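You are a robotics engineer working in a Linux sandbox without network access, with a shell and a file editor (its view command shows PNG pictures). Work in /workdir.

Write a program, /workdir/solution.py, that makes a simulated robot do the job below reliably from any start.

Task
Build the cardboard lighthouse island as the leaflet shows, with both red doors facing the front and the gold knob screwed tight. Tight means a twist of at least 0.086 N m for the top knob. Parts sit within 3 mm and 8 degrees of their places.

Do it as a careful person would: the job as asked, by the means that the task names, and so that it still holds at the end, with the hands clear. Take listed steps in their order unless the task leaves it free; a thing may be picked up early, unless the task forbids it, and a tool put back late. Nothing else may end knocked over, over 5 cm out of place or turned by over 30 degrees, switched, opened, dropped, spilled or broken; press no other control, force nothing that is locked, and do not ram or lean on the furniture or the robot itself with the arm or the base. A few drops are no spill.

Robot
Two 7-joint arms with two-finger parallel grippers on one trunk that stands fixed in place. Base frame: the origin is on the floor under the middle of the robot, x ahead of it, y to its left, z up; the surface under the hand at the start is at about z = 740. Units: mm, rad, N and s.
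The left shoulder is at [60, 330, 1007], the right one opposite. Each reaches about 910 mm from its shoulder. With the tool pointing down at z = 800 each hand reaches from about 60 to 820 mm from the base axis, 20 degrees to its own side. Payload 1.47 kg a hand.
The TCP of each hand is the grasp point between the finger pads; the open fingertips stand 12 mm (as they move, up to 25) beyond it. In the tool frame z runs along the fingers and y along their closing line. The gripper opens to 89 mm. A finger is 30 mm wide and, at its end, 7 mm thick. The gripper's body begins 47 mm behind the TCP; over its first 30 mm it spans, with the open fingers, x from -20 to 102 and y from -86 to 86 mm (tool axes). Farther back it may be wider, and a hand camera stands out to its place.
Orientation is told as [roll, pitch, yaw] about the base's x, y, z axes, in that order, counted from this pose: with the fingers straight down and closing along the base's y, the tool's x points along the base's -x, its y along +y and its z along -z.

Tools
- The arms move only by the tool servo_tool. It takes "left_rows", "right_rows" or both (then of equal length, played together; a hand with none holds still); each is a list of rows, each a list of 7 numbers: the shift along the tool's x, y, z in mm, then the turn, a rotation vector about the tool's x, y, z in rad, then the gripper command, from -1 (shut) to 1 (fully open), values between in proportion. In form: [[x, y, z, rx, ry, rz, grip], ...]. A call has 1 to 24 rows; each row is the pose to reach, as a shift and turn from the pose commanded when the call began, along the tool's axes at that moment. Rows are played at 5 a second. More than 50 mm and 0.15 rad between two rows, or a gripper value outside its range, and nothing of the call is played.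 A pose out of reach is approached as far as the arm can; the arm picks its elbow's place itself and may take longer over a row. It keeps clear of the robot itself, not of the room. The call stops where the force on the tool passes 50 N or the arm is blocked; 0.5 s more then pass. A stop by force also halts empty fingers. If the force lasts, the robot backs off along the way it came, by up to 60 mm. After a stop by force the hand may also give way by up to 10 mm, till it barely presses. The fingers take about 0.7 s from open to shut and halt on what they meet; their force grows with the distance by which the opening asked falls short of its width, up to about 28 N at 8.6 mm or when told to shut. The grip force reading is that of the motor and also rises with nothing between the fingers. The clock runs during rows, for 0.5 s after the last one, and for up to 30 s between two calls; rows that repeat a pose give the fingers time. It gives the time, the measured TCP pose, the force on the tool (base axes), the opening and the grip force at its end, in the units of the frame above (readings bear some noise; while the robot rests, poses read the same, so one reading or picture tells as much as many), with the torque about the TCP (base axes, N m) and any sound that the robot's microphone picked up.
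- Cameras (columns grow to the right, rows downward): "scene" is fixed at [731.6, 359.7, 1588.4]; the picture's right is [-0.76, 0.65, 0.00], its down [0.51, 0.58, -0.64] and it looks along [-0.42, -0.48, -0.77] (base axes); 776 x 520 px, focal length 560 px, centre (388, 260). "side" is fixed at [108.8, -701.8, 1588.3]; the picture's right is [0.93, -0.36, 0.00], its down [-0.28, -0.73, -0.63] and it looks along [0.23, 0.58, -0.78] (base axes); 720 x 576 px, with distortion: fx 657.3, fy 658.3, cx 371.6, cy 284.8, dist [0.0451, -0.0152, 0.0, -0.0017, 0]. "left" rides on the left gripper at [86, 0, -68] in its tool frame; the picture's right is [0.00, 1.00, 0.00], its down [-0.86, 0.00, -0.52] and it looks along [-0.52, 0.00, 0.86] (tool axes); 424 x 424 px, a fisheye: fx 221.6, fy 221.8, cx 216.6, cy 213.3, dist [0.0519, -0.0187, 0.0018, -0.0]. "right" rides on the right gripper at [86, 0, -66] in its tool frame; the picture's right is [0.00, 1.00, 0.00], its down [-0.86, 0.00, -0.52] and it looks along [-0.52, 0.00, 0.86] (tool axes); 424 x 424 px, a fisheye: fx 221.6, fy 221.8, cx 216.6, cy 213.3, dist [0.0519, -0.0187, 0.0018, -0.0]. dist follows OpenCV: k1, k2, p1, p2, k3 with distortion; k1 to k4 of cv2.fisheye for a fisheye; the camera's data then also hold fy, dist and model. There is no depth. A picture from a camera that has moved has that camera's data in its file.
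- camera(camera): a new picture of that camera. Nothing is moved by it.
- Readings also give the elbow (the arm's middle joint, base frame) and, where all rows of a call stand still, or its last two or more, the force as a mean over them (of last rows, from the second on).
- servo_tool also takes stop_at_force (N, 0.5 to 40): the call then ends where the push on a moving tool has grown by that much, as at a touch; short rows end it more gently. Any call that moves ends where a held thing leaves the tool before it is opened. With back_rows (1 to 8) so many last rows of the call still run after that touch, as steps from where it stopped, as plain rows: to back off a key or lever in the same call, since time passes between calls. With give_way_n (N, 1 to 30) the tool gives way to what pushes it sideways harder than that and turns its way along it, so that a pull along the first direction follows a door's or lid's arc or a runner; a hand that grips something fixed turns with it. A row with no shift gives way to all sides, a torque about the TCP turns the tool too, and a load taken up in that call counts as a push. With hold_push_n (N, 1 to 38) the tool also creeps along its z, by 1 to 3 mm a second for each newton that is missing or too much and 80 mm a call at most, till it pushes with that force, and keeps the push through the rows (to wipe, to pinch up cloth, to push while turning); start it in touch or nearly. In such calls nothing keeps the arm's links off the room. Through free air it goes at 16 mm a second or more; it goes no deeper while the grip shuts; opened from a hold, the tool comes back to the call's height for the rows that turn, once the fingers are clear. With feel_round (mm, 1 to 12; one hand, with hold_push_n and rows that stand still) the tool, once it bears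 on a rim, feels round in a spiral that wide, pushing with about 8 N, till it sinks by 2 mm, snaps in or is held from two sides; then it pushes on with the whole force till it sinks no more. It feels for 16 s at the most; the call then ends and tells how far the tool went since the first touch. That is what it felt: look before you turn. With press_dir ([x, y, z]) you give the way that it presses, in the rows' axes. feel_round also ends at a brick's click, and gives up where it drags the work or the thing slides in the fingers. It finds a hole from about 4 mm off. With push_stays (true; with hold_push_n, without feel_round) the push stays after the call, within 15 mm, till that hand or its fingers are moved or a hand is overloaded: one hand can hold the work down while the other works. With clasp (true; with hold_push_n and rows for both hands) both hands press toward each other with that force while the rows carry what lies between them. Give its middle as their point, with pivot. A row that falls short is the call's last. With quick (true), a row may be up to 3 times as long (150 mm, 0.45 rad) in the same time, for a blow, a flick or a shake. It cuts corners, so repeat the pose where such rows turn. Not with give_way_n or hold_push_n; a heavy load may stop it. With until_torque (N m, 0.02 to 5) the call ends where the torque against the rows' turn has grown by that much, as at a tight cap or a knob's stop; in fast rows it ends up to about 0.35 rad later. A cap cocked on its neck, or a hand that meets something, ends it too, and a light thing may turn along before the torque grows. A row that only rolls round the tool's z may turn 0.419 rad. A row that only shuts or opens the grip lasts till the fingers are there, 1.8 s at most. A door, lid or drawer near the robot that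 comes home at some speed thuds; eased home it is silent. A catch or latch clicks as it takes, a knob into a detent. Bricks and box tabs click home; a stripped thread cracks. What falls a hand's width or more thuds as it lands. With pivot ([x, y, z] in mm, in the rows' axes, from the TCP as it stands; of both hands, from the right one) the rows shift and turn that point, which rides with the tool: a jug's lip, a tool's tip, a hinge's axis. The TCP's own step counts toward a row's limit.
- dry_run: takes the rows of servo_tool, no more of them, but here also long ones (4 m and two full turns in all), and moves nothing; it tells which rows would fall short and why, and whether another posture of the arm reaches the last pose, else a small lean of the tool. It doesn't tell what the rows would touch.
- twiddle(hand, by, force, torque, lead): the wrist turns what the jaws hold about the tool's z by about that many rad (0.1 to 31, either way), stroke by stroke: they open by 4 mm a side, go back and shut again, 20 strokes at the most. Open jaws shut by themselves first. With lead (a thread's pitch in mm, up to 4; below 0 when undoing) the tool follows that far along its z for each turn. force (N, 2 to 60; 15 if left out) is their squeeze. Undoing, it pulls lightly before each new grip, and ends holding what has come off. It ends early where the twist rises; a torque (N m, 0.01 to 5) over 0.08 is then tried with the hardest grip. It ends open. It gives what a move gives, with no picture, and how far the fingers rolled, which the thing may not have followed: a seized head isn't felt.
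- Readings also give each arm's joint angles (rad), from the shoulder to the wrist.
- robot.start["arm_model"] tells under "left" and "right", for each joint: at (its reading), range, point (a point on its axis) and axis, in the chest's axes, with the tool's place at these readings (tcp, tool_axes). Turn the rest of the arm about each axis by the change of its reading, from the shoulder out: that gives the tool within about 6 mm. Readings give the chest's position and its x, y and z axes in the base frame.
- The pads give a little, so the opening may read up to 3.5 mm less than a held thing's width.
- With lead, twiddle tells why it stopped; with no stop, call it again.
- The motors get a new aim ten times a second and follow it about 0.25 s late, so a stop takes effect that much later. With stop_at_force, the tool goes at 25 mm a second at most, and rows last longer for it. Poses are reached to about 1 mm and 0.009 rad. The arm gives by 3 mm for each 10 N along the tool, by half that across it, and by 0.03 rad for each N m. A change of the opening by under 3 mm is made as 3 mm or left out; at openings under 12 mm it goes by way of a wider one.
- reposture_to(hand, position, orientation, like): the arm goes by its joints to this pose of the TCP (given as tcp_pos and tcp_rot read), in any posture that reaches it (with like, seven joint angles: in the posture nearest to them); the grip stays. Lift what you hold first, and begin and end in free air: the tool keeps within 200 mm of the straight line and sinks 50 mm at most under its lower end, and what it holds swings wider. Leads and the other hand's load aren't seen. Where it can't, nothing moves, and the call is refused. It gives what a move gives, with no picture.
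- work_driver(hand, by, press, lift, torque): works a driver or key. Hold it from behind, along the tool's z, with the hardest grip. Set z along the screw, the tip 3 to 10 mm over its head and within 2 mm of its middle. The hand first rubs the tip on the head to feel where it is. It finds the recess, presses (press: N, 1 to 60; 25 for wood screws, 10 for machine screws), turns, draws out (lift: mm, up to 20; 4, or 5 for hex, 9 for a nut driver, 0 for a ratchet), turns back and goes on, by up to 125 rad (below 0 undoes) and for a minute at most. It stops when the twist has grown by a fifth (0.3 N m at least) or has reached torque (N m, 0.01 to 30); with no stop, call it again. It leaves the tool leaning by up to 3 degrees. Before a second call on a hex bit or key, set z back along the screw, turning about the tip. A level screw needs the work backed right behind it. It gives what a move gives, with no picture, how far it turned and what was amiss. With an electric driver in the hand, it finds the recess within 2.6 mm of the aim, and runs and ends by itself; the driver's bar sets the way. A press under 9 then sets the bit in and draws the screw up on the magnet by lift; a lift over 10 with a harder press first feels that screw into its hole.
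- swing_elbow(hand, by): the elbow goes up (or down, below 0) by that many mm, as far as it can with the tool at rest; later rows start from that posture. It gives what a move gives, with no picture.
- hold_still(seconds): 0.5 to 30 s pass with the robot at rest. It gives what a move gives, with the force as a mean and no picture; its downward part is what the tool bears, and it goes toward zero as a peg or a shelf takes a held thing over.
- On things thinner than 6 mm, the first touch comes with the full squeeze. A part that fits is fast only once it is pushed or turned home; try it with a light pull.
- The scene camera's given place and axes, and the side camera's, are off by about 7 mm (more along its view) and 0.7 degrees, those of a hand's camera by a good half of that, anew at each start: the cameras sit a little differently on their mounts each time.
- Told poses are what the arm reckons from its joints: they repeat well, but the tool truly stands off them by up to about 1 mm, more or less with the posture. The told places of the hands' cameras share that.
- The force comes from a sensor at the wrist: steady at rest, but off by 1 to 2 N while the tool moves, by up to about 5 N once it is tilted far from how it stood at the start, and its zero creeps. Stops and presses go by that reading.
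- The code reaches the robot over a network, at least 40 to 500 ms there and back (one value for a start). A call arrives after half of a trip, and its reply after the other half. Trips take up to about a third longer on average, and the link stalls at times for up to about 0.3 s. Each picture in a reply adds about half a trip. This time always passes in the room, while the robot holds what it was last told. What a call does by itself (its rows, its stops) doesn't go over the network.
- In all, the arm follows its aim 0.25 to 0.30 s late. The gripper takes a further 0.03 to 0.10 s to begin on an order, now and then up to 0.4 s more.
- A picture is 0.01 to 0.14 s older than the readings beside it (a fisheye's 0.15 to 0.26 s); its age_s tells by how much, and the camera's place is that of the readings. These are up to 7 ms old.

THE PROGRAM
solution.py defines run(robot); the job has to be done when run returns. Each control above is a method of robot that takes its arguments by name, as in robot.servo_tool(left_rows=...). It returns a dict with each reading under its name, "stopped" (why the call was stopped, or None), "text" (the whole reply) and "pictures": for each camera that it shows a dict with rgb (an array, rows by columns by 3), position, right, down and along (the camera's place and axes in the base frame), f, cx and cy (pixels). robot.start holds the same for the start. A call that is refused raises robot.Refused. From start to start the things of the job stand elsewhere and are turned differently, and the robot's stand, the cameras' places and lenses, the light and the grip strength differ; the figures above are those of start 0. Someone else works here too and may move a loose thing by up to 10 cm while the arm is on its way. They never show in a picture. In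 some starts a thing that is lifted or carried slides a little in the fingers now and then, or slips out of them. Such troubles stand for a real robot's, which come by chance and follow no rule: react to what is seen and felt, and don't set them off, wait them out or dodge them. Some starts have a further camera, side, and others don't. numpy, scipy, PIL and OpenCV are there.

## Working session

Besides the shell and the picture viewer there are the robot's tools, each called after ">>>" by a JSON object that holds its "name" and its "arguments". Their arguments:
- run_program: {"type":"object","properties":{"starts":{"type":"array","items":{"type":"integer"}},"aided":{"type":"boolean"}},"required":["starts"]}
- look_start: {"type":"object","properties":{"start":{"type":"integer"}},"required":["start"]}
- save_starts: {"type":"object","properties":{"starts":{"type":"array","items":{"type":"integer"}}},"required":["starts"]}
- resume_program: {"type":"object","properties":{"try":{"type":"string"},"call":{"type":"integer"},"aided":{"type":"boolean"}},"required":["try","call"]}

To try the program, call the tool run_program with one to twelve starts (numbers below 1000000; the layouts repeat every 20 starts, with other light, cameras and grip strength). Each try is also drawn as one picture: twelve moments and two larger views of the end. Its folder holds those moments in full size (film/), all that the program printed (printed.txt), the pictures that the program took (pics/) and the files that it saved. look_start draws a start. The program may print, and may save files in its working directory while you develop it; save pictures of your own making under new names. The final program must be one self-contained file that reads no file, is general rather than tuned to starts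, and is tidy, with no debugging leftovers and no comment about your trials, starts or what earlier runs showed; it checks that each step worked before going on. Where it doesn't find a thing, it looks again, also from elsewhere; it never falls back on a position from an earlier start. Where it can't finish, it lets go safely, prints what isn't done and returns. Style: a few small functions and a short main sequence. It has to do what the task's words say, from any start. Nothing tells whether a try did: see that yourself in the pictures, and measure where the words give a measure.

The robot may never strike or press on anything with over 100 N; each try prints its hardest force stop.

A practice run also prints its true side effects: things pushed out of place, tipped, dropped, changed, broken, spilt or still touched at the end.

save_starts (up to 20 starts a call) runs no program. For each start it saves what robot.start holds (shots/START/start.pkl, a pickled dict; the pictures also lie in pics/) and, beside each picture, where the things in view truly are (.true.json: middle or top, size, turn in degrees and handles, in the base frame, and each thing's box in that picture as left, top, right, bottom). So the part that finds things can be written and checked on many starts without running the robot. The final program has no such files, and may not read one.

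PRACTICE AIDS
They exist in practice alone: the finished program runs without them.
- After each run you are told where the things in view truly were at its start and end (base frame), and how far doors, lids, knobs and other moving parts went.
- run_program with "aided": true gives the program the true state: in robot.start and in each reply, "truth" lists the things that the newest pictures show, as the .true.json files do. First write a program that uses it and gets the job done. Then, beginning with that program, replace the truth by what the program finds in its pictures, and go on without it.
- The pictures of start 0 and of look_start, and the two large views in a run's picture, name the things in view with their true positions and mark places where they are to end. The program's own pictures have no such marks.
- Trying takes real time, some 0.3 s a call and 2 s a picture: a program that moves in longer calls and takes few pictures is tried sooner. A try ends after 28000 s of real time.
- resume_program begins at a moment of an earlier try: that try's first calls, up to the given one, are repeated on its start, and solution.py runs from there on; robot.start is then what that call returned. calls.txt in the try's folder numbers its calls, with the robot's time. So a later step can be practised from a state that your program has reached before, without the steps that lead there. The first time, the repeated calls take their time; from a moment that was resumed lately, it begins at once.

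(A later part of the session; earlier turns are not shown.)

```bash
cd /workdir/dev && cat src/10_geo.py src/20_kit.py src/30_view.py
```

```text
import collections
import functools
import itertools

import cv2
import numpy as np
from scipy import ndimage, optimize
from scipy.spatial import ConvexHull
from scipy.spatial.transform import Rotation

# ---------------------------------------------------------------- frames (4 x 4, mm)

DEG = np.pi / 180
norm = np.linalg.norm
inv = np.linalg.inv


def frame(shift=(0, 0, 0), turn=(0, 0, 0)):
    T = np.eye(4)
    T[:3, :3] = cv2.Rodrigues(np.array(turn, float))[0]
    T[:3, 3] = shift
    return T


def spin(angle):
    return frame(turn=(0, 0, angle))


def up(height):
    return frame((0, 0, height))


def apply(T, points):
    return np.asarray(points) @ T[:3, :3].T + T[:3, 3]


def turn_of(T):
    return Rotation.from_matrix(T[:3, :3]).as_rotvec()


def yaw_of(T):
    return np.arctan2(T[1, 0], T[0, 0])


def tilt_of(T):
    return np.arccos(np.clip(T[2, 2], -1, 1))


def wrap(angle):
    return (angle + np.pi) % (2 * np.pi) - np.pi


def unit(v):
    return v / np.maximum(norm(v, axis=-1, keepdims=True), 1e-9)


DOWN = frame(turn=(0, np.pi, 0))

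# ---------------------------------------------------------------- shapes


class Solid:
    """A convex body, kept as its faces' planes and its edges."""

    def __init__(self, corners):
        hull = ConvexHull(corners)
        self.corners, self.triangles = hull.points[hull.vertices], hull.points[hull.simplices]
        self.middle = (self.corners.min(0) + self.corners.max(0)) / 2
        self.radius = norm(self.corners - self.middle, axis=1).max()
        self.planes = hull.equations[np.unique(hull.equations.round(4), axis=0, return_index=True)[1]]
        face, k = np.nonzero(hull.neighbors > np.arange(len(hull.neighbors))[:, None])
        sides = hull.equations[np.stack([face, hull.neighbors[face, k]], 1)]
        ends = hull.points[np.stack([hull.simplices[face, (k + 1) % 3], hull.simplices[face, (k + 2) % 3]], 1)]
        cosine = (sides[:, 0, :3] * sides[:, 1, :3]).sum(1)
        real = cosine < 0.99999
        self.ends, self.sides, self.sharp = ends[real], sides[real], cosine[real] < 0.5

    def edges_seen(self, eye):
        facing = self.sides @ np.append(eye, 1) > 0
        return self.ends[(facing[:, 0] != facing[:, 1]) | (facing[:, 0] & self.sharp)]

    def hides(self, points, eye):
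        """Which points have this body between them and the eye."""
        rays = eye - points
        along = np.clip(((self.middle - points) * rays).sum(1) / (rays * rays).sum(1), 0, 1)
        near = norm(points + along[:, None] * rays - self.middle, axis=1) < self.radius
        depth = points[near] @ self.planes[:, :3].T + self.planes[:, 3] + 0.05
        rate = rays[near] @ self.planes[:, :3].T
        crossing = -depth / np.where(abs(rate) < 1e-9, 1e-9, rate)
        enter = np.where(rate < -1e-9, crossing, 0).max(1, initial=0)
        near[near] = enter < np.where(rate >= -1e-9, crossing, 1).min(1, initial=1)
        return near

    def depth(self, points):
        """How deep the points lie inside; below zero outside."""
        return -(points @ self.planes[:, :3].T + self.planes[:, 3]).max(1)

    def surface(self, spacing):
        count = int(2 * self.radius / spacing) + 1
        mix = np.array([(i, j, count - i - j) for i in range(count + 1) for j in range(count + 1 - i)]) / count
        points = (mix @ self.triangles).reshape(-1, 3)
        return np.vstack([self.corners, points[np.unique((points / spacing).round(), axis=0, return_index=True)[1]]])

    def top(self, pose, points, wider=0):
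        """The height of the posed body's upper surface over the points' x and y; -inf beside it."""
        planes = self.planes @ inv(pose)
        planes[:, 3] -= wider * norm(planes[:, :2], axis=1)
        rise = np.where(abs(planes[:, 2]) < 1e-6, 1e-6, planes[:, 2])
        heights = -(points[..., :2] @ planes[:, :2].T + planes[:, 3]) / rise
        top = heights[..., rise > 0].min(-1)
        return np.where(top >= heights[..., rise < 0].max(-1), top, -np.inf)


def ring(radius, z, at=(0, 0), count=36):
    angles = np.arange(count) * 2 * np.pi / count
    radius *= 2 / (1 + np.cos(np.pi / count))
    return np.c_[at[0] + radius * np.cos(angles), at[1] + radius * np.sin(angles), np.full(count, float(z))]


def turned(profile, at=(0, 0)):
    """A round body from (diameter, z) pairs."""
    count = 36 if max(d for d, _ in profile) > 12 else 16
    return Solid(np.vstack([ring(d / 2, z, at, count) for d, z in profile]))


def disc(diameter, bottom, top, at=(0, 0)):
    return turned([(diameter, bottom), (diameter, top)], at)


def prism(polygon, bottom, top):
    return Solid([(x, y, z) for x, y in polygon for z in (bottom, top)])


def box(xs, ys, zs):
    return prism([(x, y) for x in xs for y in ys], *zs)


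class Shape:
    """Solids and the rims of the holes (x, y, z, diameter) in their tops."""

    def __init__(self, solids, holes=()):
        self.solids, self.holes = solids, holes
        self.corners = np.vstack([s.corners for s in solids])
        self.middle = (self.corners.min(0) + self.corners.max(0)) / 2
        rims = [ring(d / 2, z, (x, y), 16) for x, y, z, d in holes]
        self.rims = [np.stack([r, np.roll(r, 1, 0)], 1) for r in rims]

    def points(self):
        return np.vstack([solid.surface(5) for solid in self.solids])

    def joined(self, other, pose):
        """This shape with another that stands upright in it."""
        holes = [(*apply(pose, hole[:3]), hole[3]) for hole in other.holes]
        return Shape(self.solids + [Solid(apply(pose, s.corners)) for s in other.solids], [*self.holes, *holes])

    def hides(self, points, eye):
        return np.any([s.hides(points, eye) for s in self.solids], 0)

    def outline(self, eye, spacing):
        """Evenly spaced points on the edges that the eye sees, and the edges' directions."""
        ends = np.vstack([s.edges_seen(eye) for s in self.solids] + self.rims)
        lengths = norm(ends[:, 1] - ends[:, 0], axis=1)
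        total = np.cumsum(lengths)
        marks = np.arange(spacing / 2, total[-1], spacing)
        i = np.searchsorted(total, marks)
        directions = (ends[i, 1] - ends[i, 0]) / lengths[i, None]
        points = ends[i, 1] - directions * (total[i] - marks)[:, None]
        seen = ~self.hides(points, eye)
        return points[seen], directions[seen]


# ---------------------------------------------------------------- the kit
# A part's frame lies in the middle of its underside, z up, a door facing -x.
# The board's frame lies on the mat under the middle of the sea, x away from the front.

ROUND = 24


class Part(Shape):
    """A loose part. It looks the same after each of so many turns about z; grips are (bottom, top, yaw, width)."""

    def __init__(self, colour, solids, holes, grips, turns=ROUND, door=None, stem=None):
        super().__init__(solids + ([disc(5.9, 0, stem)] if stem else []), holes)
        self.colour, self.grips, self.turns, self.door, self.stem = colour, grips, turns, door, stem
        self.coloured, self.middle = solids, np.mean([s.middle for s in solids[:2]], 0)
        self.height, self.body = self.corners[:, 2].max(), np.vstack([s.corners for s in solids])


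def peg(diameter, bottom, top, at):
    tip = [(diameter * np.cos(a), top + diameter / 2 * (np.sin(a) - 1)) for a in (0, 0.6, 1.2)]
    return turned([(diameter, bottom)] + tip, at)


def tiers(steps, bottom=0):
    """Discs on top of each other from (diameter, top) pairs."""
    bottoms = [bottom] + [top for _, top in steps]
    return [disc(diameter, z, top) for (diameter, top), z in zip(steps, bottoms)]


def bored(colour, steps, bore=10.6):
    return Part(colour, tiers(steps), [(0, 0, steps[-1][1], bore)], [(0, steps[0][1], 0, steps[0][0])])


SEA, ISLAND, ROD_TOP, STUD_TOP, PEG_TOP = 20, 32, 194.5, 207, 84
ROD, BUOY_PEG, MOORING, PLOT = (30, 62), (-66, 95), (-58, -78), (52, -36)
COTTAGE_PEGS, BOAT_PEGS = [(52, -21), (52, -51)], [(-58, -62), (-58, -94)]
TREE_HOLES = [(-26, 18), (-6, -36)]
SHORE = [(84, 70), (58, 108), (10, 112), (-22, 92), (-44, 50), (-50, 12), (-36, -30), (-12, -66), (28, -92),
         (66, -88), (84, -60)]
MAT_GUESS, TABLE = 749, -9

MAT = Shape([box((-205, 355), (-360, 360), (TABLE, 0))])
BASE = Shape([box((-89.6, 89.6), (-124.5, 124.5), (3.3, SEA)), prism(SHORE, SEA, ISLAND),
              turned([(10, ISLAND), (10, 192), (6.5, ROD_TOP)], ROD), peg(6, ROD_TOP, STUD_TOP, ROD),
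              peg(5.8, SEA, 47.5, BUOY_PEG)]
             + [peg(6, ISLAND, PEG_TOP, at) for at in COTTAGE_PEGS] + [peg(4.6, SEA, 32, at) for at in BOAT_PEGS],
             [(*at, ISLAND, 6.3) for at in TREE_HOLES])
HOLDER = Shape([box((90, 130), (-335, -175), (0, 22))])
LEAFLET = Shape([Solid([(x, y, z) for y in (-210, 210) for x, z in ((152, 0), (305, 265), (325, 0))])])
CLUTTER = Shape(LEAFLET.solids + [box((-2000, -215), (-2000, 2000), (-50, TABLE))])

HULL = [(x * i, y * j) for x, y in ((0, 30), (9, 22), (13, 10)) for i in (1, -1) for j in (1, -1)]
FLAG = [(x, y, z) for x in (-0.5, 0.5) for y, z in ((-2, 22.7), (-31.5, 22.7), (-8, 66.8), (-2, 66.8))]
PARTS = {
    'tower foot': Part('grey', [disc(58, 0, 20)], [(0, 0, 20, 10.6)],
                       [(0, 20, yaw, 58) for yaw in range(0, 360, 15)], door=(29, 6, 12)),
    'large white drum': bored('pale', [(53, 16)]),
    'large red drum': bored('red', [(49, 16)]),
    'middle white drum': bored('pale', [(45, 16)]),
    'middle red drum': bored('red', [(41, 16)]),
    'small white drum': bored('pale', [(37, 16)]),
    'small red drum': bored('red', [(33, 16)]),
    'gallery disc': bored('black', [(52, 12)]),
    'lantern drum': bored('yellow', [(30, 20)]),
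    'tower roof': bored('red', [(42, 8), (32, 12), (22, 16)]),
    'gold knob': Part('gold', [disc(15.8, 0, 11.5), turned([(21, 11.5), (24.5, 13.7), (24.5, 22.8), (21.6, 25.5),
                                                            (12, 27.4)])], [], [(13, 23, 0, 24.5)]),
    'buoy': bored('yellow', [(24, 12), (16, 20)], 6.6),
    'boat': Part('orange', [prism(HULL, 0, 16)], [(0, y, 16, 5.8) for y in (-16, 0, 16)], [(0, 16, 90, 26)], 2),
    'cottage': Part('pale', [box((-17, 17), (-24, 24), (0, 24))], [(0, y, 24, 6.6) for y in (-15, 15)],
                    [(0, 24, 0, 48), (0, 24, 90, 34), (0, 24, 180, 48), (0, 24, 270, 34)], 2, door=(17, 5, 14)),
    'sail': Part('cream', [Solid(FLAG)], [], [(50, 72, 90, 6), (50, 72, 270, 6)], 1, stem=72),
    'cottage roof': Part('orange', [box((-x, x), (-27, 27), zs) for x, zs in ((21, (0, 8)), (15, (8, 12)), (9, (12, 16)))],
                         [(0, y, 16, 6.6) for y in (-15, 15)], [(0, 16, 0, 54), (0, 8, 90, 42)], 2),
    'fir tree': Part('fir', tiers([(32, 32), (25, 40), (18, 48), (10, 56)], 20), [], [(20, 32, 0, 32)], stem=20),
    'chimney pot': bored('black', [(15, 16)], 6.6),
}


# Heights above its place: over stroke a part is clear of its peg or hole, at meets a near miss stops it,
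# under caught it is surely on, and at rests it can go no lower.
Step = collections.namedtuple('Step', 'name place stroke meets caught rests')


def leaflet_steps():
    def step(name, at, z, entry, narrows=0.4, rests=0):
        meets = entry - z - narrows
        return Step(name, frame((*at, z)), entry - z, meets, max(meets - 4.5, (meets + rests) / 2), rests)

    steps, z = [], ISLAND
    for name in list(PARTS)[:10]:
        steps.append(step(name, ROD, z, STUD_TOP, narrows=STUD_TOP - ROD_TOP + 0.8))
        z += PARTS[name].height
    steps += [step('gold knob', ROD, z, STUD_TOP, rests=5.7), step('buoy', BUOY_PEG, SEA, 47.5),
              step('boat', MOORING, SEA, 32), step('cottage', PLOT, ISLAND, PEG_TOP),
              step('sail', MOORING, SEA, SEA + 16), step('cottage roof', PLOT, ISLAND + 24, PEG_TOP)]
    steps += [step('fir tree', at, SEA, ISLAND) for at in TREE_HOLES]
    return steps + [step('chimney pot', at, ISLAND + 40, PEG_TOP) for at in COTTAGE_PEGS]


# ---------------------------------------------------------------- the hand (tool frame)

OPEN = 88.9


def fingertip(opening):
    """How far the fingertips stand beyond the TCP."""
    return np.interp(opening, [0, 22, 45, 67, OPEN], [24.4, 25.2, 23.8, 19.6, 12])


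@functools.lru_cache(None)
def fingers(opening):
    gap, tip = opening / 2, fingertip(opening)
    knuckle = 54 + 0.42 * opening, -34 - 0.3 * opening
    link = [(gap, tip - 42), (gap + 14, tip - 40), knuckle, (knuckle[0], knuckle[1] - 14), (30, -70), (gap / 2, -47)]
    return [solid for s in (1, -1) for solid in (
        box((-15, 15), (s * gap, s * (gap + 7.8)), (tip - 12, tip)),
        box((-15, 15), (s * gap, s * (gap + 13.5)), (tip - 43, tip - 10)),
        Solid([(x, s * y, z) for x in (-14, 14) for y, z in link]))]


PALM = Solid([(x, y, z) for y in (-54, 54) for x, z in ((-24, -47), (32, -47), (38, -160), (-38, -160))])
BEHIND_PALM = [box((-57, -30), (-19, 19), (-123, -80)), disc(100, -290, -150),
               Solid([(x, y, z) for y in (-17, 17) for x, z in ((70, -76), (99, -64), (112, -88), (35, -132), (32, -112))])]
BODY_POINTS = np.vstack([solid.surface(9) for solid in [PALM] + BEHIND_PALM])


@functools.lru_cache(None)
def hand_points(*openings):
    """Points all over the hand with its fingers at each of the openings."""
    return np.vstack([BODY_POINTS] + [solid.surface(6) for opening in openings for solid in fingers(opening)])


# ---------------------------------------------------------------- pictures and edge fitting

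HUES = {'tan': (0, 0.03), 'pale': (-0.18, -0.22), 'red': (0.75, -0.12), 'orange': (0.37, 0.49), 'yellow': (0, 0.7),
        'green': (-0.62, 0.24), 'blue': (-0.7, -0.55)}


def camera_frame(picture):
    u, _, v = np.linalg.svd(np.array([picture['right'], picture['down'], picture['along']], float).T)
    T = frame(picture['position'])
    T[:3, :3] = u @ v
    return T


def sample(image, pixels):
    pixels = np.asarray(pixels, np.float32)
    rows = pixels.reshape(len(pixels), -1, 2)
    return cv2.remap(image, rows, None, cv2.INTER_LINEAR).reshape(pixels.shape[:-1] + image.shape[2:])


class View:
    """A hand camera's picture with the poses of the tool and the camera."""

    def __init__(self, picture, tool, mount, opening):
        self.lens = {key: picture[key] for key in ('f', 'fy', 'cx', 'cy', 'dist')}
        self.rgb = picture['rgb'].astype(np.float32)
        self.tool, self.camera = tool, tool @ mount
        self.screens = [(Shape(fingers(round(opening)) + [PALM]), tool)]
        red, green, blue = np.moveaxis(self.rgb, -1, 0)
        contrast = np.dstack([(red + green + blue) / 3, (red - green) * 1.2, (blue - (red + green) / 2) * 1.2])
        self.contrast = cv2.resize(contrast, None, fx=2, fy=2, interpolation=cv2.INTER_CUBIC)

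    def colours(self):
        """A mask for each colour of the parts, judged against the tan of the mat and the table."""
        smooth = cv2.GaussianBlur(self.rgb, (0, 0), 0.7)
        red, green, blue = np.moveaxis(np.log(smooth + 4) + 0.45 * (smooth / 255) ** 6, -1, 0)
        tone, tan = np.dstack([red - green, green - blue, (red + green + blue) / 3]), np.array([0.16, 0.16, 5])
        for spread in (0.13, 0.08):
            near = tone[(norm(tone[..., :2] - tan[:2], axis=-1) < spread) & (tone[..., 2] > 3.8)]
            tan = np.median(near, 0) if len(near) > 3000 else tan
        tone = tone - tan
        nearest = np.argmin([norm(tone[..., :2] - hue, axis=-1) for hue in HUES.values()], 0)
        masks = {name: nearest == i for i, name in enumerate(HUES)}
        masks['gold'] = norm(tone[..., :2] - (0.1, 0.47), axis=-1) < 0.23
        masks['black'] = masks['pale'] & (tone[..., 2] < -0.3)
        masks['grey'] = masks['pale'] & (abs(tone[..., 2] + 0.2) < 0.75)
        masks['cream'] = (masks['pale'] | masks['tan']) & (tone[..., :2].sum(-1) < -0.1) & (tone[..., 2] > -0.55)
        masks['pale'] &= tone[..., 2] > -0.55
        bright = np.log(self.rgb[..., 1] + 4)
        grain = cv2.GaussianBlur(abs(bright - cv2.GaussianBlur(bright, (0, 0), 1.5)), (0, 0), 2.5)
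        patches = ndimage.label(ndimage.binary_opening(masks['green'] & (grain < 0.03), iterations=4))[0]
        lawn = (patches > 0) & (np.bincount(patches.ravel())[patches] > 2500)
        masks['fir'] = masks['green'] & ~ndimage.binary_dilation(lawn, iterations=4)
        return {name: mask.astype(np.uint8) for name, mask in masks.items()}

    def project(self, points):
        """Pixels of points given in the camera's frame."""
        lens, k = self.lens, self.lens['dist']
        off_axis = np.hypot(points[..., 0], points[..., 1]) + 1e-9
        angle = np.arctan2(off_axis, points[..., 2]).clip(0, 1.6)
        bent = angle * (1 + k[0] * angle ** 2 + k[1] * angle ** 4 + k[2] * angle ** 6 + k[3] * angle ** 8)
        return points[..., :2] * (bent / off_axis)[..., None] * (lens['f'], lens['fy']) + (lens['cx'], lens['cy'])

    def pixels(self, points):
        return self.project(apply(inv(self.camera), points))

    def sees(self, points, screens=()):
        """Which points lie in the picture, hidden neither by the hand nor by (shape, pose) screens."""
        pixels, size = self.pixels(points), np.array(self.rgb.shape[1::-1])
        seen = (norm(pixels - size / 2, axis=1) < 0.53 * size[0]) & ((pixels > 4) & (pixels < size - 5)).all(1)
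        for shape, pose in [*self.screens, *screens]:
            back = inv(pose)
            seen[seen] = ~shape.hides(apply(back, points[seen]), apply(back, self.camera[:3, 3]))
        return seen

    def colour_counts(self, part, pose):
        """The pixels of a part's colour and all pixels, in its silhouette and in a band round it."""
        corners = [self.pixels(apply(pose, solid.corners)) for solid in part.coloured]
        low = np.maximum(np.vstack(corners).min(0).astype(int) - 5, 0)
        high = np.maximum(np.vstack(corners).max(0).astype(int) + 6, 0)
        mask = self.colours[part.colour][low[1]:high[1], low[0]:high[0]]
        if min(mask.shape) < 8:
            return np.zeros(4)
        inside = np.zeros(mask.shape, np.uint8)
        for pixels in corners:
            cv2.fillConvexPoly(inside, cv2.convexHull(np.int32((pixels - low) * 16)), 1, shift=4)
        band = cv2.dilate(inside, np.ones((7, 7))) - inside
        return np.array([(mask * inside).sum(), inside.sum(), (mask * band).sum(), band.sum()], float)

    def edges(self, pixels, normals, reach):
        """The offset (px) and strength of the likeliest edge along each normal."""
        steps = np.arange(-reach - 1, reach + 1.01, 0.25)
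        line = pixels[:, None] + steps[:, None] * normals[:, None]
        along = (normals[:, ::-1] * (1, -1))[:, None]
        profile = sum(sample(self.contrast, (line + a * along) * 2 + 0.5) for a in (-0.8, 0, 0.8)) / 3
        slope, steps = norm(profile[:, 6:] - profile[:, :-6], axis=-1), steps[4:-4]
        peaks = (slope[:, 1:-1] >= slope[:, :-2]) & (slope[:, 1:-1] >= slope[:, 2:])
        merit = peaks * slope[:, 1:-1] * np.exp(-(steps / reach) ** 2)
        best, row = merit.argmax(1), np.arange(len(pixels))
        a, b, c = (slope[row, best + i] for i in range(3))
        fine = np.clip(0.5 * (a - c) / np.minimum(a - 2 * b + c, -1e-6), -1, 1)
        return steps[best] + 0.25 * fine, b * peaks[row, best]


def match_outline(view, shape, to_camera, screens, reach):
    """A shape's visible outline points, the picture's edges next to them, the normals and weights."""
    eye = inv(to_camera)[:3, 3]
    distance = norm(eye - shape.corners.mean(0))
    points, directions = shape.outline(eye, max(distance / 130, np.ptp(shape.corners, axis=0).max() / 90))
    seen = view.sees(apply(view.camera @ to_camera, points), screens)
    points, directions = points[seen], directions[seen]
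    if not len(points):
        return points, np.zeros((0, 2)), np.zeros((0, 2)), np.zeros(0), np.zeros(0)
    pixels = view.project(apply(to_camera, points))
    tangents = view.project(apply(to_camera, points + 0.2 * directions)) - pixels
    normals = unit(tangents)[:, ::-1] * (1, -1)
    offsets, strengths = view.edges(pixels, normals, reach)
    return points, pixels + offsets[:, None] * normals, normals, np.clip((strengths - 3) / 18, 0, 1), offsets


def fit(sights, placing, sigma, reaches):
    """Fits parameters with prior 0 +- sigma to the edges in (view, shape, screens) sights.

    placing(parameters) gives each shape's pose in its camera's frame. Returns the parameters and, for each
    outline point, how well it lies on an edge (0 to 1)."""
    sigma = np.asarray(sigma, float)
    x = np.zeros(len(sigma))

    def misses(at):
        return np.concatenate([((view.project(apply(T, m[0])) - m[1]) * m[2]).sum(1)
                               for (view, _, _), T, m in zip(sights, placing(at * sigma), matches)])

    for reach in reaches:
        matches = [match_outline(view, shape, T, screens, reach)
                   for (view, shape, screens), T in zip(sights, placing(x * sigma))]
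        trust, miss = np.concatenate([m[3] for m in matches]), misses(x)
        if len(miss) < 10:
            return x * sigma, np.zeros(1)
        slopes = np.stack([misses(x + step) - miss for step in 1e-3 * np.eye(len(x))], 1) / 1e-3
        step = np.zeros(len(x))
        for _ in range(6):
            weights = trust / (1 + ((miss + slopes @ step) / (0.25 * reach)) ** 2) / (0.4 * reach) ** 2
            step = -np.linalg.solve(slopes.T @ (slopes * weights[:, None]) + np.eye(len(x)),
                                    slopes.T @ (weights * miss) + x)
        x += step
    return x * sigma, np.sqrt(trust) * np.exp(-((miss + slopes @ step) / 0.7) ** 2)


def fit_pose(views, shape, pose, sigma, reaches, screens=(), pivot=None):
    """Refines a pose by shifts along and turns about the axes of a pivot frame, by default at the shape's middle."""
    pivot = frame(apply(pose, shape.middle)) if pivot is None else pivot
    before, after = [inv(view.camera) @ pivot for view in views], inv(pivot) @ pose

    def placing(x):
        moved = frame(x[:3], x[3:]) @ after
        return [T @ moved for T in before]

    x, support = fit([(view, shape, screens) for view in views], placing, sigma, reaches)
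    return pivot @ frame(x[:3], x[3:]) @ after, support


def grid(xs, ys, z, step):
    x, y = np.meshgrid(np.arange(*xs, step), np.arange(*ys, step), indexing='ij')
    return np.dstack([x, y, np.full(x.shape, float(z))])


def spot_base(view):
    """The board's rough pose from the blue sea and the green island in it, or None."""
    step = 3
    plane = grid((50, 950), (-600, 600), MAT_GUESS + SEA, step)
    red, green, blue = np.moveaxis(sample(view.rgb, view.pixels(plane)) + 8, -1, 0)
    sea, land = (blue > 1.5 * red) & (blue > 1.1 * green), (green > 1.3 * red) & (green > 1.1 * blue)
    both = cv2.morphologyEx((sea | land).astype(np.uint8), cv2.MORPH_CLOSE, np.ones((3, 3)))
    count, labels = cv2.connectedComponents(cv2.morphologyEx(both, cv2.MORPH_OPEN, np.ones((5, 5))))
    worth = [min((sea & (labels == i)).sum(), (land & (labels == i)).sum()) for i in range(1, count)]
    if max(worth, default=0) * step ** 2 < 8000:
        return None
    patch = labels == 1 + np.argmax(worth)
    middle, size, angle = cv2.minAreaRect(plane[patch & sea][:, :2].astype(np.float32))
    if abs(max(size) - 249) > 30 or abs(min(size) - 179) > 25:
        return None
    yaw = angle * DEG + (np.pi / 2 if size[0] > size[1] else 0)
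    if (plane[patch & land][:, :2].mean(0) - middle) @ (np.cos(yaw), np.sin(yaw)) < 0:
        yaw += np.pi
    return frame((*middle, MAT_GUESS), (0, 0, wrap(yaw)))


def rough_mount(views, mount):
    """The camera's place on the hand and the board's pose from turned and tilted views of the base, or None."""
    spotted = [(view, spot_base(view)) for view in views]
    found = [(view, fit_pose([view], BASE, pose, [10, 10, 10, 0.006, 0.006, 0.03], (8, 6, 4, 3, 2))[0])
             for view, pose in spotted if pose is not None]
    if len(found) < 3:
        return None
    terms = np.vstack([np.c_[np.eye(3), -view.tool[:3, :3]] for view, _ in found])
    rough = np.linalg.lstsq(terms, np.concatenate([pose[:3, 3] for _, pose in found]), rcond=None)[0]
    return frame(rough[3:]) @ mount, frame(rough[:3], (0, 0, yaw_of(found[0][1])))


def fit_mount(views, mount, board, board_doubt):
    """Refines the camera's place on the hand and the board's pose; also tells how well they fit."""
    def placing(x):
        return [inv(view.tool @ mount @ frame(x[:3], x[3:6])) @ board @ frame(x[6:9], x[9:]) for view in views]

    sigma = [3, 3, 3, 0.01, 0.01, 0.01, *(board_doubt * np.array([1, 1, 1, 0, 0, 0.007]))]
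    x, support = fit([(view, BASE, ()) for view in views], placing, sigma, (5, 4, 3, 2, 1.5, 1.5))
    for view in views:
        view.camera = view.tool @ mount @ frame(x[:3], x[3:6])
    return mount @ frame(x[:3], x[3:6]), board @ frame(x[6:9], x[9:]), support.mean()
```

```bash
cd /workdir/dev && cat src/40_find.py src/50_hand.py
```

```text
# ---------------------------------------------------------------- finding parts

GOOD_MATCH = 0.25


class Thing:
    """A part at a pose, with how well the pictures match it (0 to 1) and how much of them it explains."""

    def __init__(self, name, pose, match=1.0, evidence=0.0):
        self.name, self.part, self.pose, self.match, self.evidence = name, PARTS[name], pose, match, evidence

    @property
    def middle(self):
        return apply(self.pose, self.part.middle)

    def covers(self, point, margin=8):
        """Whether a point lies within the thing's outline as seen from above."""
        return any(solid.top(self.pose, point, margin) > -np.inf for solid in self.part.coloured)


def best_views(views, points, screens, count=4):
    """The nearest views that show most of the points."""
    distances = [norm(view.camera[:3, 3] - points.mean(0)) for view in views]
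    clear = [i for i in np.argsort(distances) if views[i].sees(points, screens).mean() > 0.7]
    return [views[i] for i in clear[:count] if distances[i] < 1.6 * distances[clear[0]]]


def colour_match(views, part, pose):
    """The share of a part's silhouettes that has its colour, less that of the bands round them."""
    hits, area, spill, band = sum(view.colour_counts(part, pose) for view in views)
    return hits / max(area, 1) - spill / max(band, 1)


def fit_silhouette(thing, views, sigma):
    """Moves a thing till its silhouette covers its colour best."""
    def moved(x):
        return frame(thing.middle + x[:3] * sigma[:3], x[3:] * sigma[3:]) @ frame(-thing.middle) @ thing.pose

    best = optimize.minimize(lambda x: 0.004 * x @ x - colour_match(views, thing.part, moved(x)), np.zeros(6),
                             method='Nelder-Mead', options={'initial_simplex': np.eye(7, 6) - 0.15, 'maxfev': 160})
    return Thing(thing.name, moved(best.x))


def refit(thing, views, screens, sigma, reaches, axes=np.eye(4)):
    pivot = frame(thing.middle, turn_of(axes))
    pose, support = fit_pose(views, thing.part, thing.pose, sigma, reaches, screens, pivot)
    colour = np.sqrt(max(colour_match(views, thing.part, pose), 0))
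    return Thing(thing.name, pose, colour * support.mean(), colour * (support - 0.33).sum())


def spots(views, screens, site, plane, colours, quorum):
    """Colour and middle of each patch on a grid of points that a quorum of the views agree on.

    What is seen against the leaflet or against the floor beyond the table's edge doesn't count."""
    def weight(view):
        rays = points - view.camera[:3, 3]
        behind = points + rays * (site[2, 3] + TABLE - 1 - points[:, 2:]) / np.minimum(rays[:, 2:], -1)
        return (view.sees(points, screens) & view.sees(behind, [(CLUTTER, site)])) / norm(rays, axis=1) ** 4

    points, step = plane.reshape(-1, 3), norm((plane[0, 0] - plane[0, 1])[:2])
    weights = np.array([weight(view) for view in views])
    weights = (weights / (weights.sum(0) + 1e-13)).reshape(len(views), *plane.shape[:2])
    pixels = [view.pixels(plane) for view in views]
    for colour in colours:
        share = sum(w * sample(view.colours[colour], at) for view, w, at in zip(views, weights, pixels))
        depth = ndimage.gaussian_filter(ndimage.distance_transform_edt(ndimage.binary_fill_holes(share > quorum)), 1)
        peaks = (depth == ndimage.maximum_filter(depth, 30 // step)) & (depth * step > 3) & (depth * step < 36)
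        for peak in map(tuple, np.argwhere(peaks)):
            core = (norm(plane - plane[peak], axis=-1) < 25) & (depth > 0.7 * depth[peak])
            if peaks[peak]:
                peaks[core] = False
                yield colour, plane[core].mean(0)


def resting(name, floor, spot, turn):
    """A part that is turned so and rests at a spot; floor gives the heights under points."""
    part, pose = PARTS[name], turn.copy()
    pose[:2, 3] = (spot - apply(turn, part.middle))[:2]
    corners = apply(pose, np.vstack([part.corners, (part.corners + np.roll(part.corners, 9, 0)) / 2]))
    return Thing(name, up(np.max(floor(corners) - corners[:, 2])) @ pose)


def guesses(name, floor, spot):
    """The ways in which a part may stand or lie at a spot, each with the doubt in its height and tilt."""
    part, around = PARTS[name], ring(28, 0, count=16)
    uphill = unit((floor(spot + around) - floor(spot)) @ around)
    on_edge = floor(spot + 28 * uphill) > floor(spot - 6 * uphill) + 1
    for yaw in np.arange(0, 360 / part.turns, 30) * DEG:
        level = resting(name, floor, spot, spin(yaw))
        level.pose[2, 3] = floor(spot) + (4 if part.stem else 0)
        yield level, (4, 0.03) if part.stem else (0.05, 0.003)
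        for lean in (14 * DEG, 26 * DEG) if on_edge else ():
            yield resting(name, floor, spot, frame(turn=lean * np.cross(uphill, (0, 0, 1))) @ spin(yaw)), (1.5, 0.08)
    for tilt in {'fir tree': (65, 114), 'sail': (90, -90)}.get(name, (90,)):
        for yaw in np.arange(12) * np.pi / 6:
            yield resting(name, floor, spot, spin(yaw) @ frame(turn=(0, tilt * DEG, 0))), (3, 0.1)


def identify(views, screens, floor, spot, names):
    """For each of the names that may be at a spot, its best fit."""
    views = best_views(views, ring(15, spot[2], spot, 8), screens)
    for name in names if views else ():
        scored = [(colour_match(views, thing.part, thing.pose), thing, doubt)
                  for thing, doubt in guesses(name, floor, spot)]
        scored.sort(key=lambda guess: -guess[0])
        standing = [guess for guess in scored if tilt_of(guess[1].pose) < 0.6]
        lying = [guess for guess in scored[:3] if guess not in standing and guess[0] > standing[0][0] - 0.05]
        fits = []
        for colour, thing, (height, tilt) in standing[:3] + lying:
            sigma = np.array([5, 5, height, tilt, tilt, 0.3])
            if colour > 0.15 and thing.part.stem:
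                fits.append(refit(fit_silhouette(thing, views, sigma), views, screens, sigma / 4, (3, 2, 1.5)))
            elif colour > 0.25:
                fits.append(refit(thing, views, screens, sigma, (5, 4, 3, 2, 1.5)))
        if fits:
            yield max(fits, key=lambda thing: thing.evidence)


def door_turn(thing, views, screens):
    """The turn about a thing's z that brings its -x side to the red door, or None if no view shows the door."""
    depth, half_width, height = thing.part.door
    round_wall = thing.part.turns == ROUND
    turns = np.arange(0, 360, 2 if round_wall else 180) * DEG
    patch = grid((-half_width, half_width + 1), (3, height - 1), -depth, 2).reshape(-1, 3)[:, (2, 0, 1)]
    points = np.array([apply(thing.pose @ spin(turn), patch) for turn in turns])
    outward = unit(points.mean(1) - apply(thing.pose, (0, 0, patch[:, 2].mean())))
    red, weight = np.zeros(len(turns)), np.zeros(len(turns))
    for view in views:
        rays = view.camera[:3, 3] - points.mean(1)
        facing = (unit(rays) * outward).sum(1) * view.sees(points.mean(1), screens)
        if facing.max() > 0.25 and colour_match([view], thing.part, thing.pose) > 0.3:
            share = (facing > 0.25) * facing / norm(rays, axis=1) ** 4
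            tint = np.log(sample(view.rgb, view.pixels(points)) + 4).mean(1) @ (1, -1, 0)
            red, weight = red + share * tint, weight + share
    red = np.where(weight > 0, red / (weight + 1e-20), 0)
    if red.max() < 0.35:
        return None
    near = (abs(wrap(turns - turns[red.argmax()])) < 0.5) * (red - 0.6 * red.max()).clip(0)
    return np.angle(near @ np.exp(1j * turns))


# ---------------------------------------------------------------- moving a hand

ARM_LENGTH, WRIST_BACK, WRIST_OFFSET, GAP = 632, 247, 76, 10
WRIST = np.vstack([ring(r, -np.sqrt(50 ** 2 - r ** 2), count=18) for r in (10, 30, 45)])


class Trouble(Exception):
    """A step that went wrong and may be tried again."""


class BaseMoved(Trouble):
    """The base has to be found anew."""


def tool_at(position, yaw):
    return frame(position, (0, 0, yaw)) @ DOWN


def split_lean(tool):
    """A tool's orientation as a yaw and a lean (rotation vector) from straight down."""
    axis = np.cross((0, 0, -1), tool[:3, 2])
    lean = unit(axis) * np.arctan2(norm(axis), -tool[2, 2])
    return yaw_of(frame(turn=-lean) @ tool @ DOWN), lean


class Hand:
    def __init__(self, robot, name):
        self.robot, self.name, self.side = robot, name, 1 if name == 'left' else -1
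        self.shoulder = np.array([60, 330 * self.side, 1007])
        self.reply, self.bias, self.asked = robot.start, np.zeros(3), OPEN
        self.load, self.width, self.goal, self.shunned = None, 0, None, []
        self.rest = self.upright_at((280, 430 * self.side, 1090), np.pi)
        self.told_mount = self.mount = inv(self.pose) @ camera_frame(robot.start['pictures'][name])

    @property
    def opening(self):
        return self.reply[self.name + '_grip_width']

    @property
    def pose(self):
        T = frame(self.reply[self.name + '_tcp_pos'] + self.bias)
        T[:3, :3] = Rotation.from_euler('xyz', self.reply[self.name + '_tcp_rot']).as_matrix()
        return T @ DOWN

    def bearing(self, position):
        return np.arctan2(position[1] - self.shoulder[1], position[0] - self.shoulder[0])

    def wound(self, tool):
        """How far the last joint is wound from its one end (0) toward the other (two pi)."""
        return self.side * (split_lean(tool)[0] - self.bearing(tool[:3, 3])) % (2 * np.pi)

    def yaw_for(self, position, wound):
        return self.bearing(position) + self.side * wound

    def upright_at(self, position, wound):
        return tool_at(position, self.yaw_for(position, wound))

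    def overreach(self, tool):
        """By how much the arm would have to be longer to take this pose easily."""
        x, y, z = apply(inv(tool), self.shoulder)
        return np.hypot(np.hypot(x, y) - WRIST_OFFSET, z + WRIST_BACK) - ARM_LENGTH

    def wrist_points(self, tool):
        """Points on the underside of the wrist and the forearm's end."""
        wrist = apply(tool, (*WRIST_OFFSET * unit(apply(inv(tool), self.shoulder)[:2]), -WRIST_BACK))
        return np.vstack([wrist + along * unit(self.shoulder - wrist) + WRIST for along in (0, 60)])

    def within_reach(self, tool):
        """The pose, shifted toward the shoulder as far as needed."""
        while self.overreach(tool) > 0:
            tool = frame(5 * unit((self.shoulder - tool[:3, 3]) * (1, 1, 0))) @ tool
        return tool

    def path(self, start, end, step):
        """Poses along a straight line; the yaw takes the way round that the last joint allows."""
        (yaw0, lean0), (yaw1, lean1) = split_lean(start), split_lean(end)
        turn = self.yaw_for(end[:3, 3], self.wound(end)) - self.yaw_for(start[:3, 3], self.wound(start))
        shift = end[:3, 3] - start[:3, 3]
        if norm(shift) < 150 and abs(wrap(turn)) < 0.1:
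            turn = wrap(turn)
        count = int(max(norm(shift) / step, (abs(turn) + norm(lean1 - lean0)) / 0.14)) + 1
        return [frame(start[:3, 3] + f * shift, lean0 + f * (lean1 - lean0)) @ spin(yaw0 + f * turn) @ DOWN
                for f in np.arange(1, count + 1) / count]

    def is_at(self, tool):
        miss = inv(tool) @ self.pose
        return norm(miss[:3, 3]) < 4 and norm(turn_of(miss)) < 0.04

    def play(self, poses, **options):
        """Goes through the poses; tells whether it got to the last."""
        start, grip = self.pose, float(np.clip(2 * self.asked / OPEN - 1, -1, 1))
        for i in range(0, len(poses), 22):
            steps = [inv(start) @ pose for pose in poses[i:i + 22]]
            rows = [[*map(float, T[:3, 3]), *map(float, turn_of(T)), grip] for T in steps]
            self.reply = self.robot.servo_tool(**{self.name + '_rows': rows}, **options)
            start = start @ steps[-1]
            if self.reply['stopped'] or i + 22 < len(poses) and not self.is_at(start):
                return False
        return self.is_at(start)

    def go(self, *waypoints, step=45, **options):
        poses = [self.pose]
        for waypoint in waypoints:
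            poses += self.path(poses[-1], waypoint, step)
        return self.play(poses[1:] + poses[-1:], **options)

    def move(self, *waypoints, step=45):
        if self.go(*waypoints, step=step):
            return
        nearly = not self.reply['stopped'] and norm((self.pose - waypoints[-1])[:3, 3]) < 12
        if not (nearly and self.go(waypoints[-1])):
            raise Trouble(f"the {self.name} hand didn't arrive ({self.reply['stopped'] or 'out of reach'})")

    def rise(self, height):
        self.move(self.within_reach(up(height) @ self.pose), step=20)

    def press_down(self, force):
        self.play([self.pose] * 6, hold_push_n=force, press_dir=(-self.pose[2, :3]).tolist())

    def reposture(self, tool):
        """Goes to a pose by the joints, into the usual elbow-up posture."""
        usual = [0.3 - self.side * self.bearing(tool[:3, 3]), -0.4, -0.25, 1.7, -0.1, 1.2, self.wound(tool) - np.pi]
        angles = Rotation.from_matrix((tool @ DOWN)[:3, :3]).as_euler('xyz')
        try:
            self.reply = self.robot.reposture_to(hand=self.name, position=tool[:3, 3].tolist(),
                                                 orientation=angles.tolist(), like=list(map(float, usual)))
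        except self.robot.Refused as refusal:
            raise Trouble(str(refusal))

    def picture(self):
        return self.robot.camera(camera=self.name)['pictures'][self.name]

    def look(self):
        picture = self.picture()
        tool = camera_frame(picture) @ inv(self.told_mount)
        self.bias = self.bias + tool[:3, 3] - self.pose[:3, 3]
        return View(picture, tool, self.mount, self.opening)

    def calibrate(self, tools):
        """Looks from each pose, first four times at the base; returns the board's pose and the views."""
        pictures, mounts = [], []
        for tool in tools:
            self.move(tool)
            pictures.append(self.picture())
            mounts.append(inv(self.pose) @ camera_frame(pictures[-1]))
        told = mounts[0] @ frame(turn=np.mean([turn_of(inv(mounts[0]) @ T) for T in mounts], 0))
        told[:3, 3] = np.mean([T[:3, 3] for T in mounts], 0)
        views = [View(picture, camera_frame(picture) @ inv(told), told, OPEN) for picture in pictures]
        rough = rough_mount(views[:4], told)
        mount, board, support = fit_mount(views, *rough, 3) if rough else (None, None, 0)
        if support < 0.5:
            raise Trouble(f"the {self.name} camera doesn't see the base well")
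        self.told_mount, self.mount = told, mount
        print(self.name, 'board', board[:3, 3], turn_of(board) * 1000, 'mount', self.mount[:3, 3], support)  #LOG
        return board, views

    def viewpoints(self, board, round_number=0):
        """Four poses that look at the base and four that look over this hand's side of the table."""
        middle, tools = apply(board, (-25, 20 * self.side, 0)), []
        for wound, pitch in np.array([(45, 22), (135, -14), (225, 22), (315, -14)]) * DEG:
            tool = self.upright_at(middle, wound) @ frame(turn=(0, -pitch, 0))
            back = 265 / -tool[2, 2]
            tools.append(tool @ frame((back * 0.15 - 65, 0, -back)))
        for x, y, wound in (-110, 190, 270), (-40, 330, 200), (90, 300, 120), (40, 280, 40):
            place = apply(board, (x, (y + 60 * (round_number % 2)) * self.side, 265))
            tools.append(self.upright_at(place, (30 + (wound - 30 + 75 * round_number) % 300) * DEG))
        return [self.within_reach(tool) for tool in tools]

    def set_fingers(self, opening):
        self.asked = float(np.clip(opening, 0, OPEN))
        self.play([self.pose] * 2)

    def close_on(self, width):
        """Squeezes a thing of that width gently, as card needs; tells whether it is between the fingers."""
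        self.set_fingers(width - 4.5)
        print('      grip', width, round(self.opening, 1), self.reply[self.name + '_gripper_force'], self.reply[self.name + '_ft_force'])  #LOG
        self.width = width
        return self.holds and self.opening < width + 2

    @property
    def holds(self):
        return self.opening > self.asked + 1.7

    def check_load(self):
        if not self.holds:
            name, self.load = self.load.name, None
            raise Trouble(f'the {name} slipped out')

    def let_go(self):
        self.set_fingers(self.width + GAP)
        self.load = None
```

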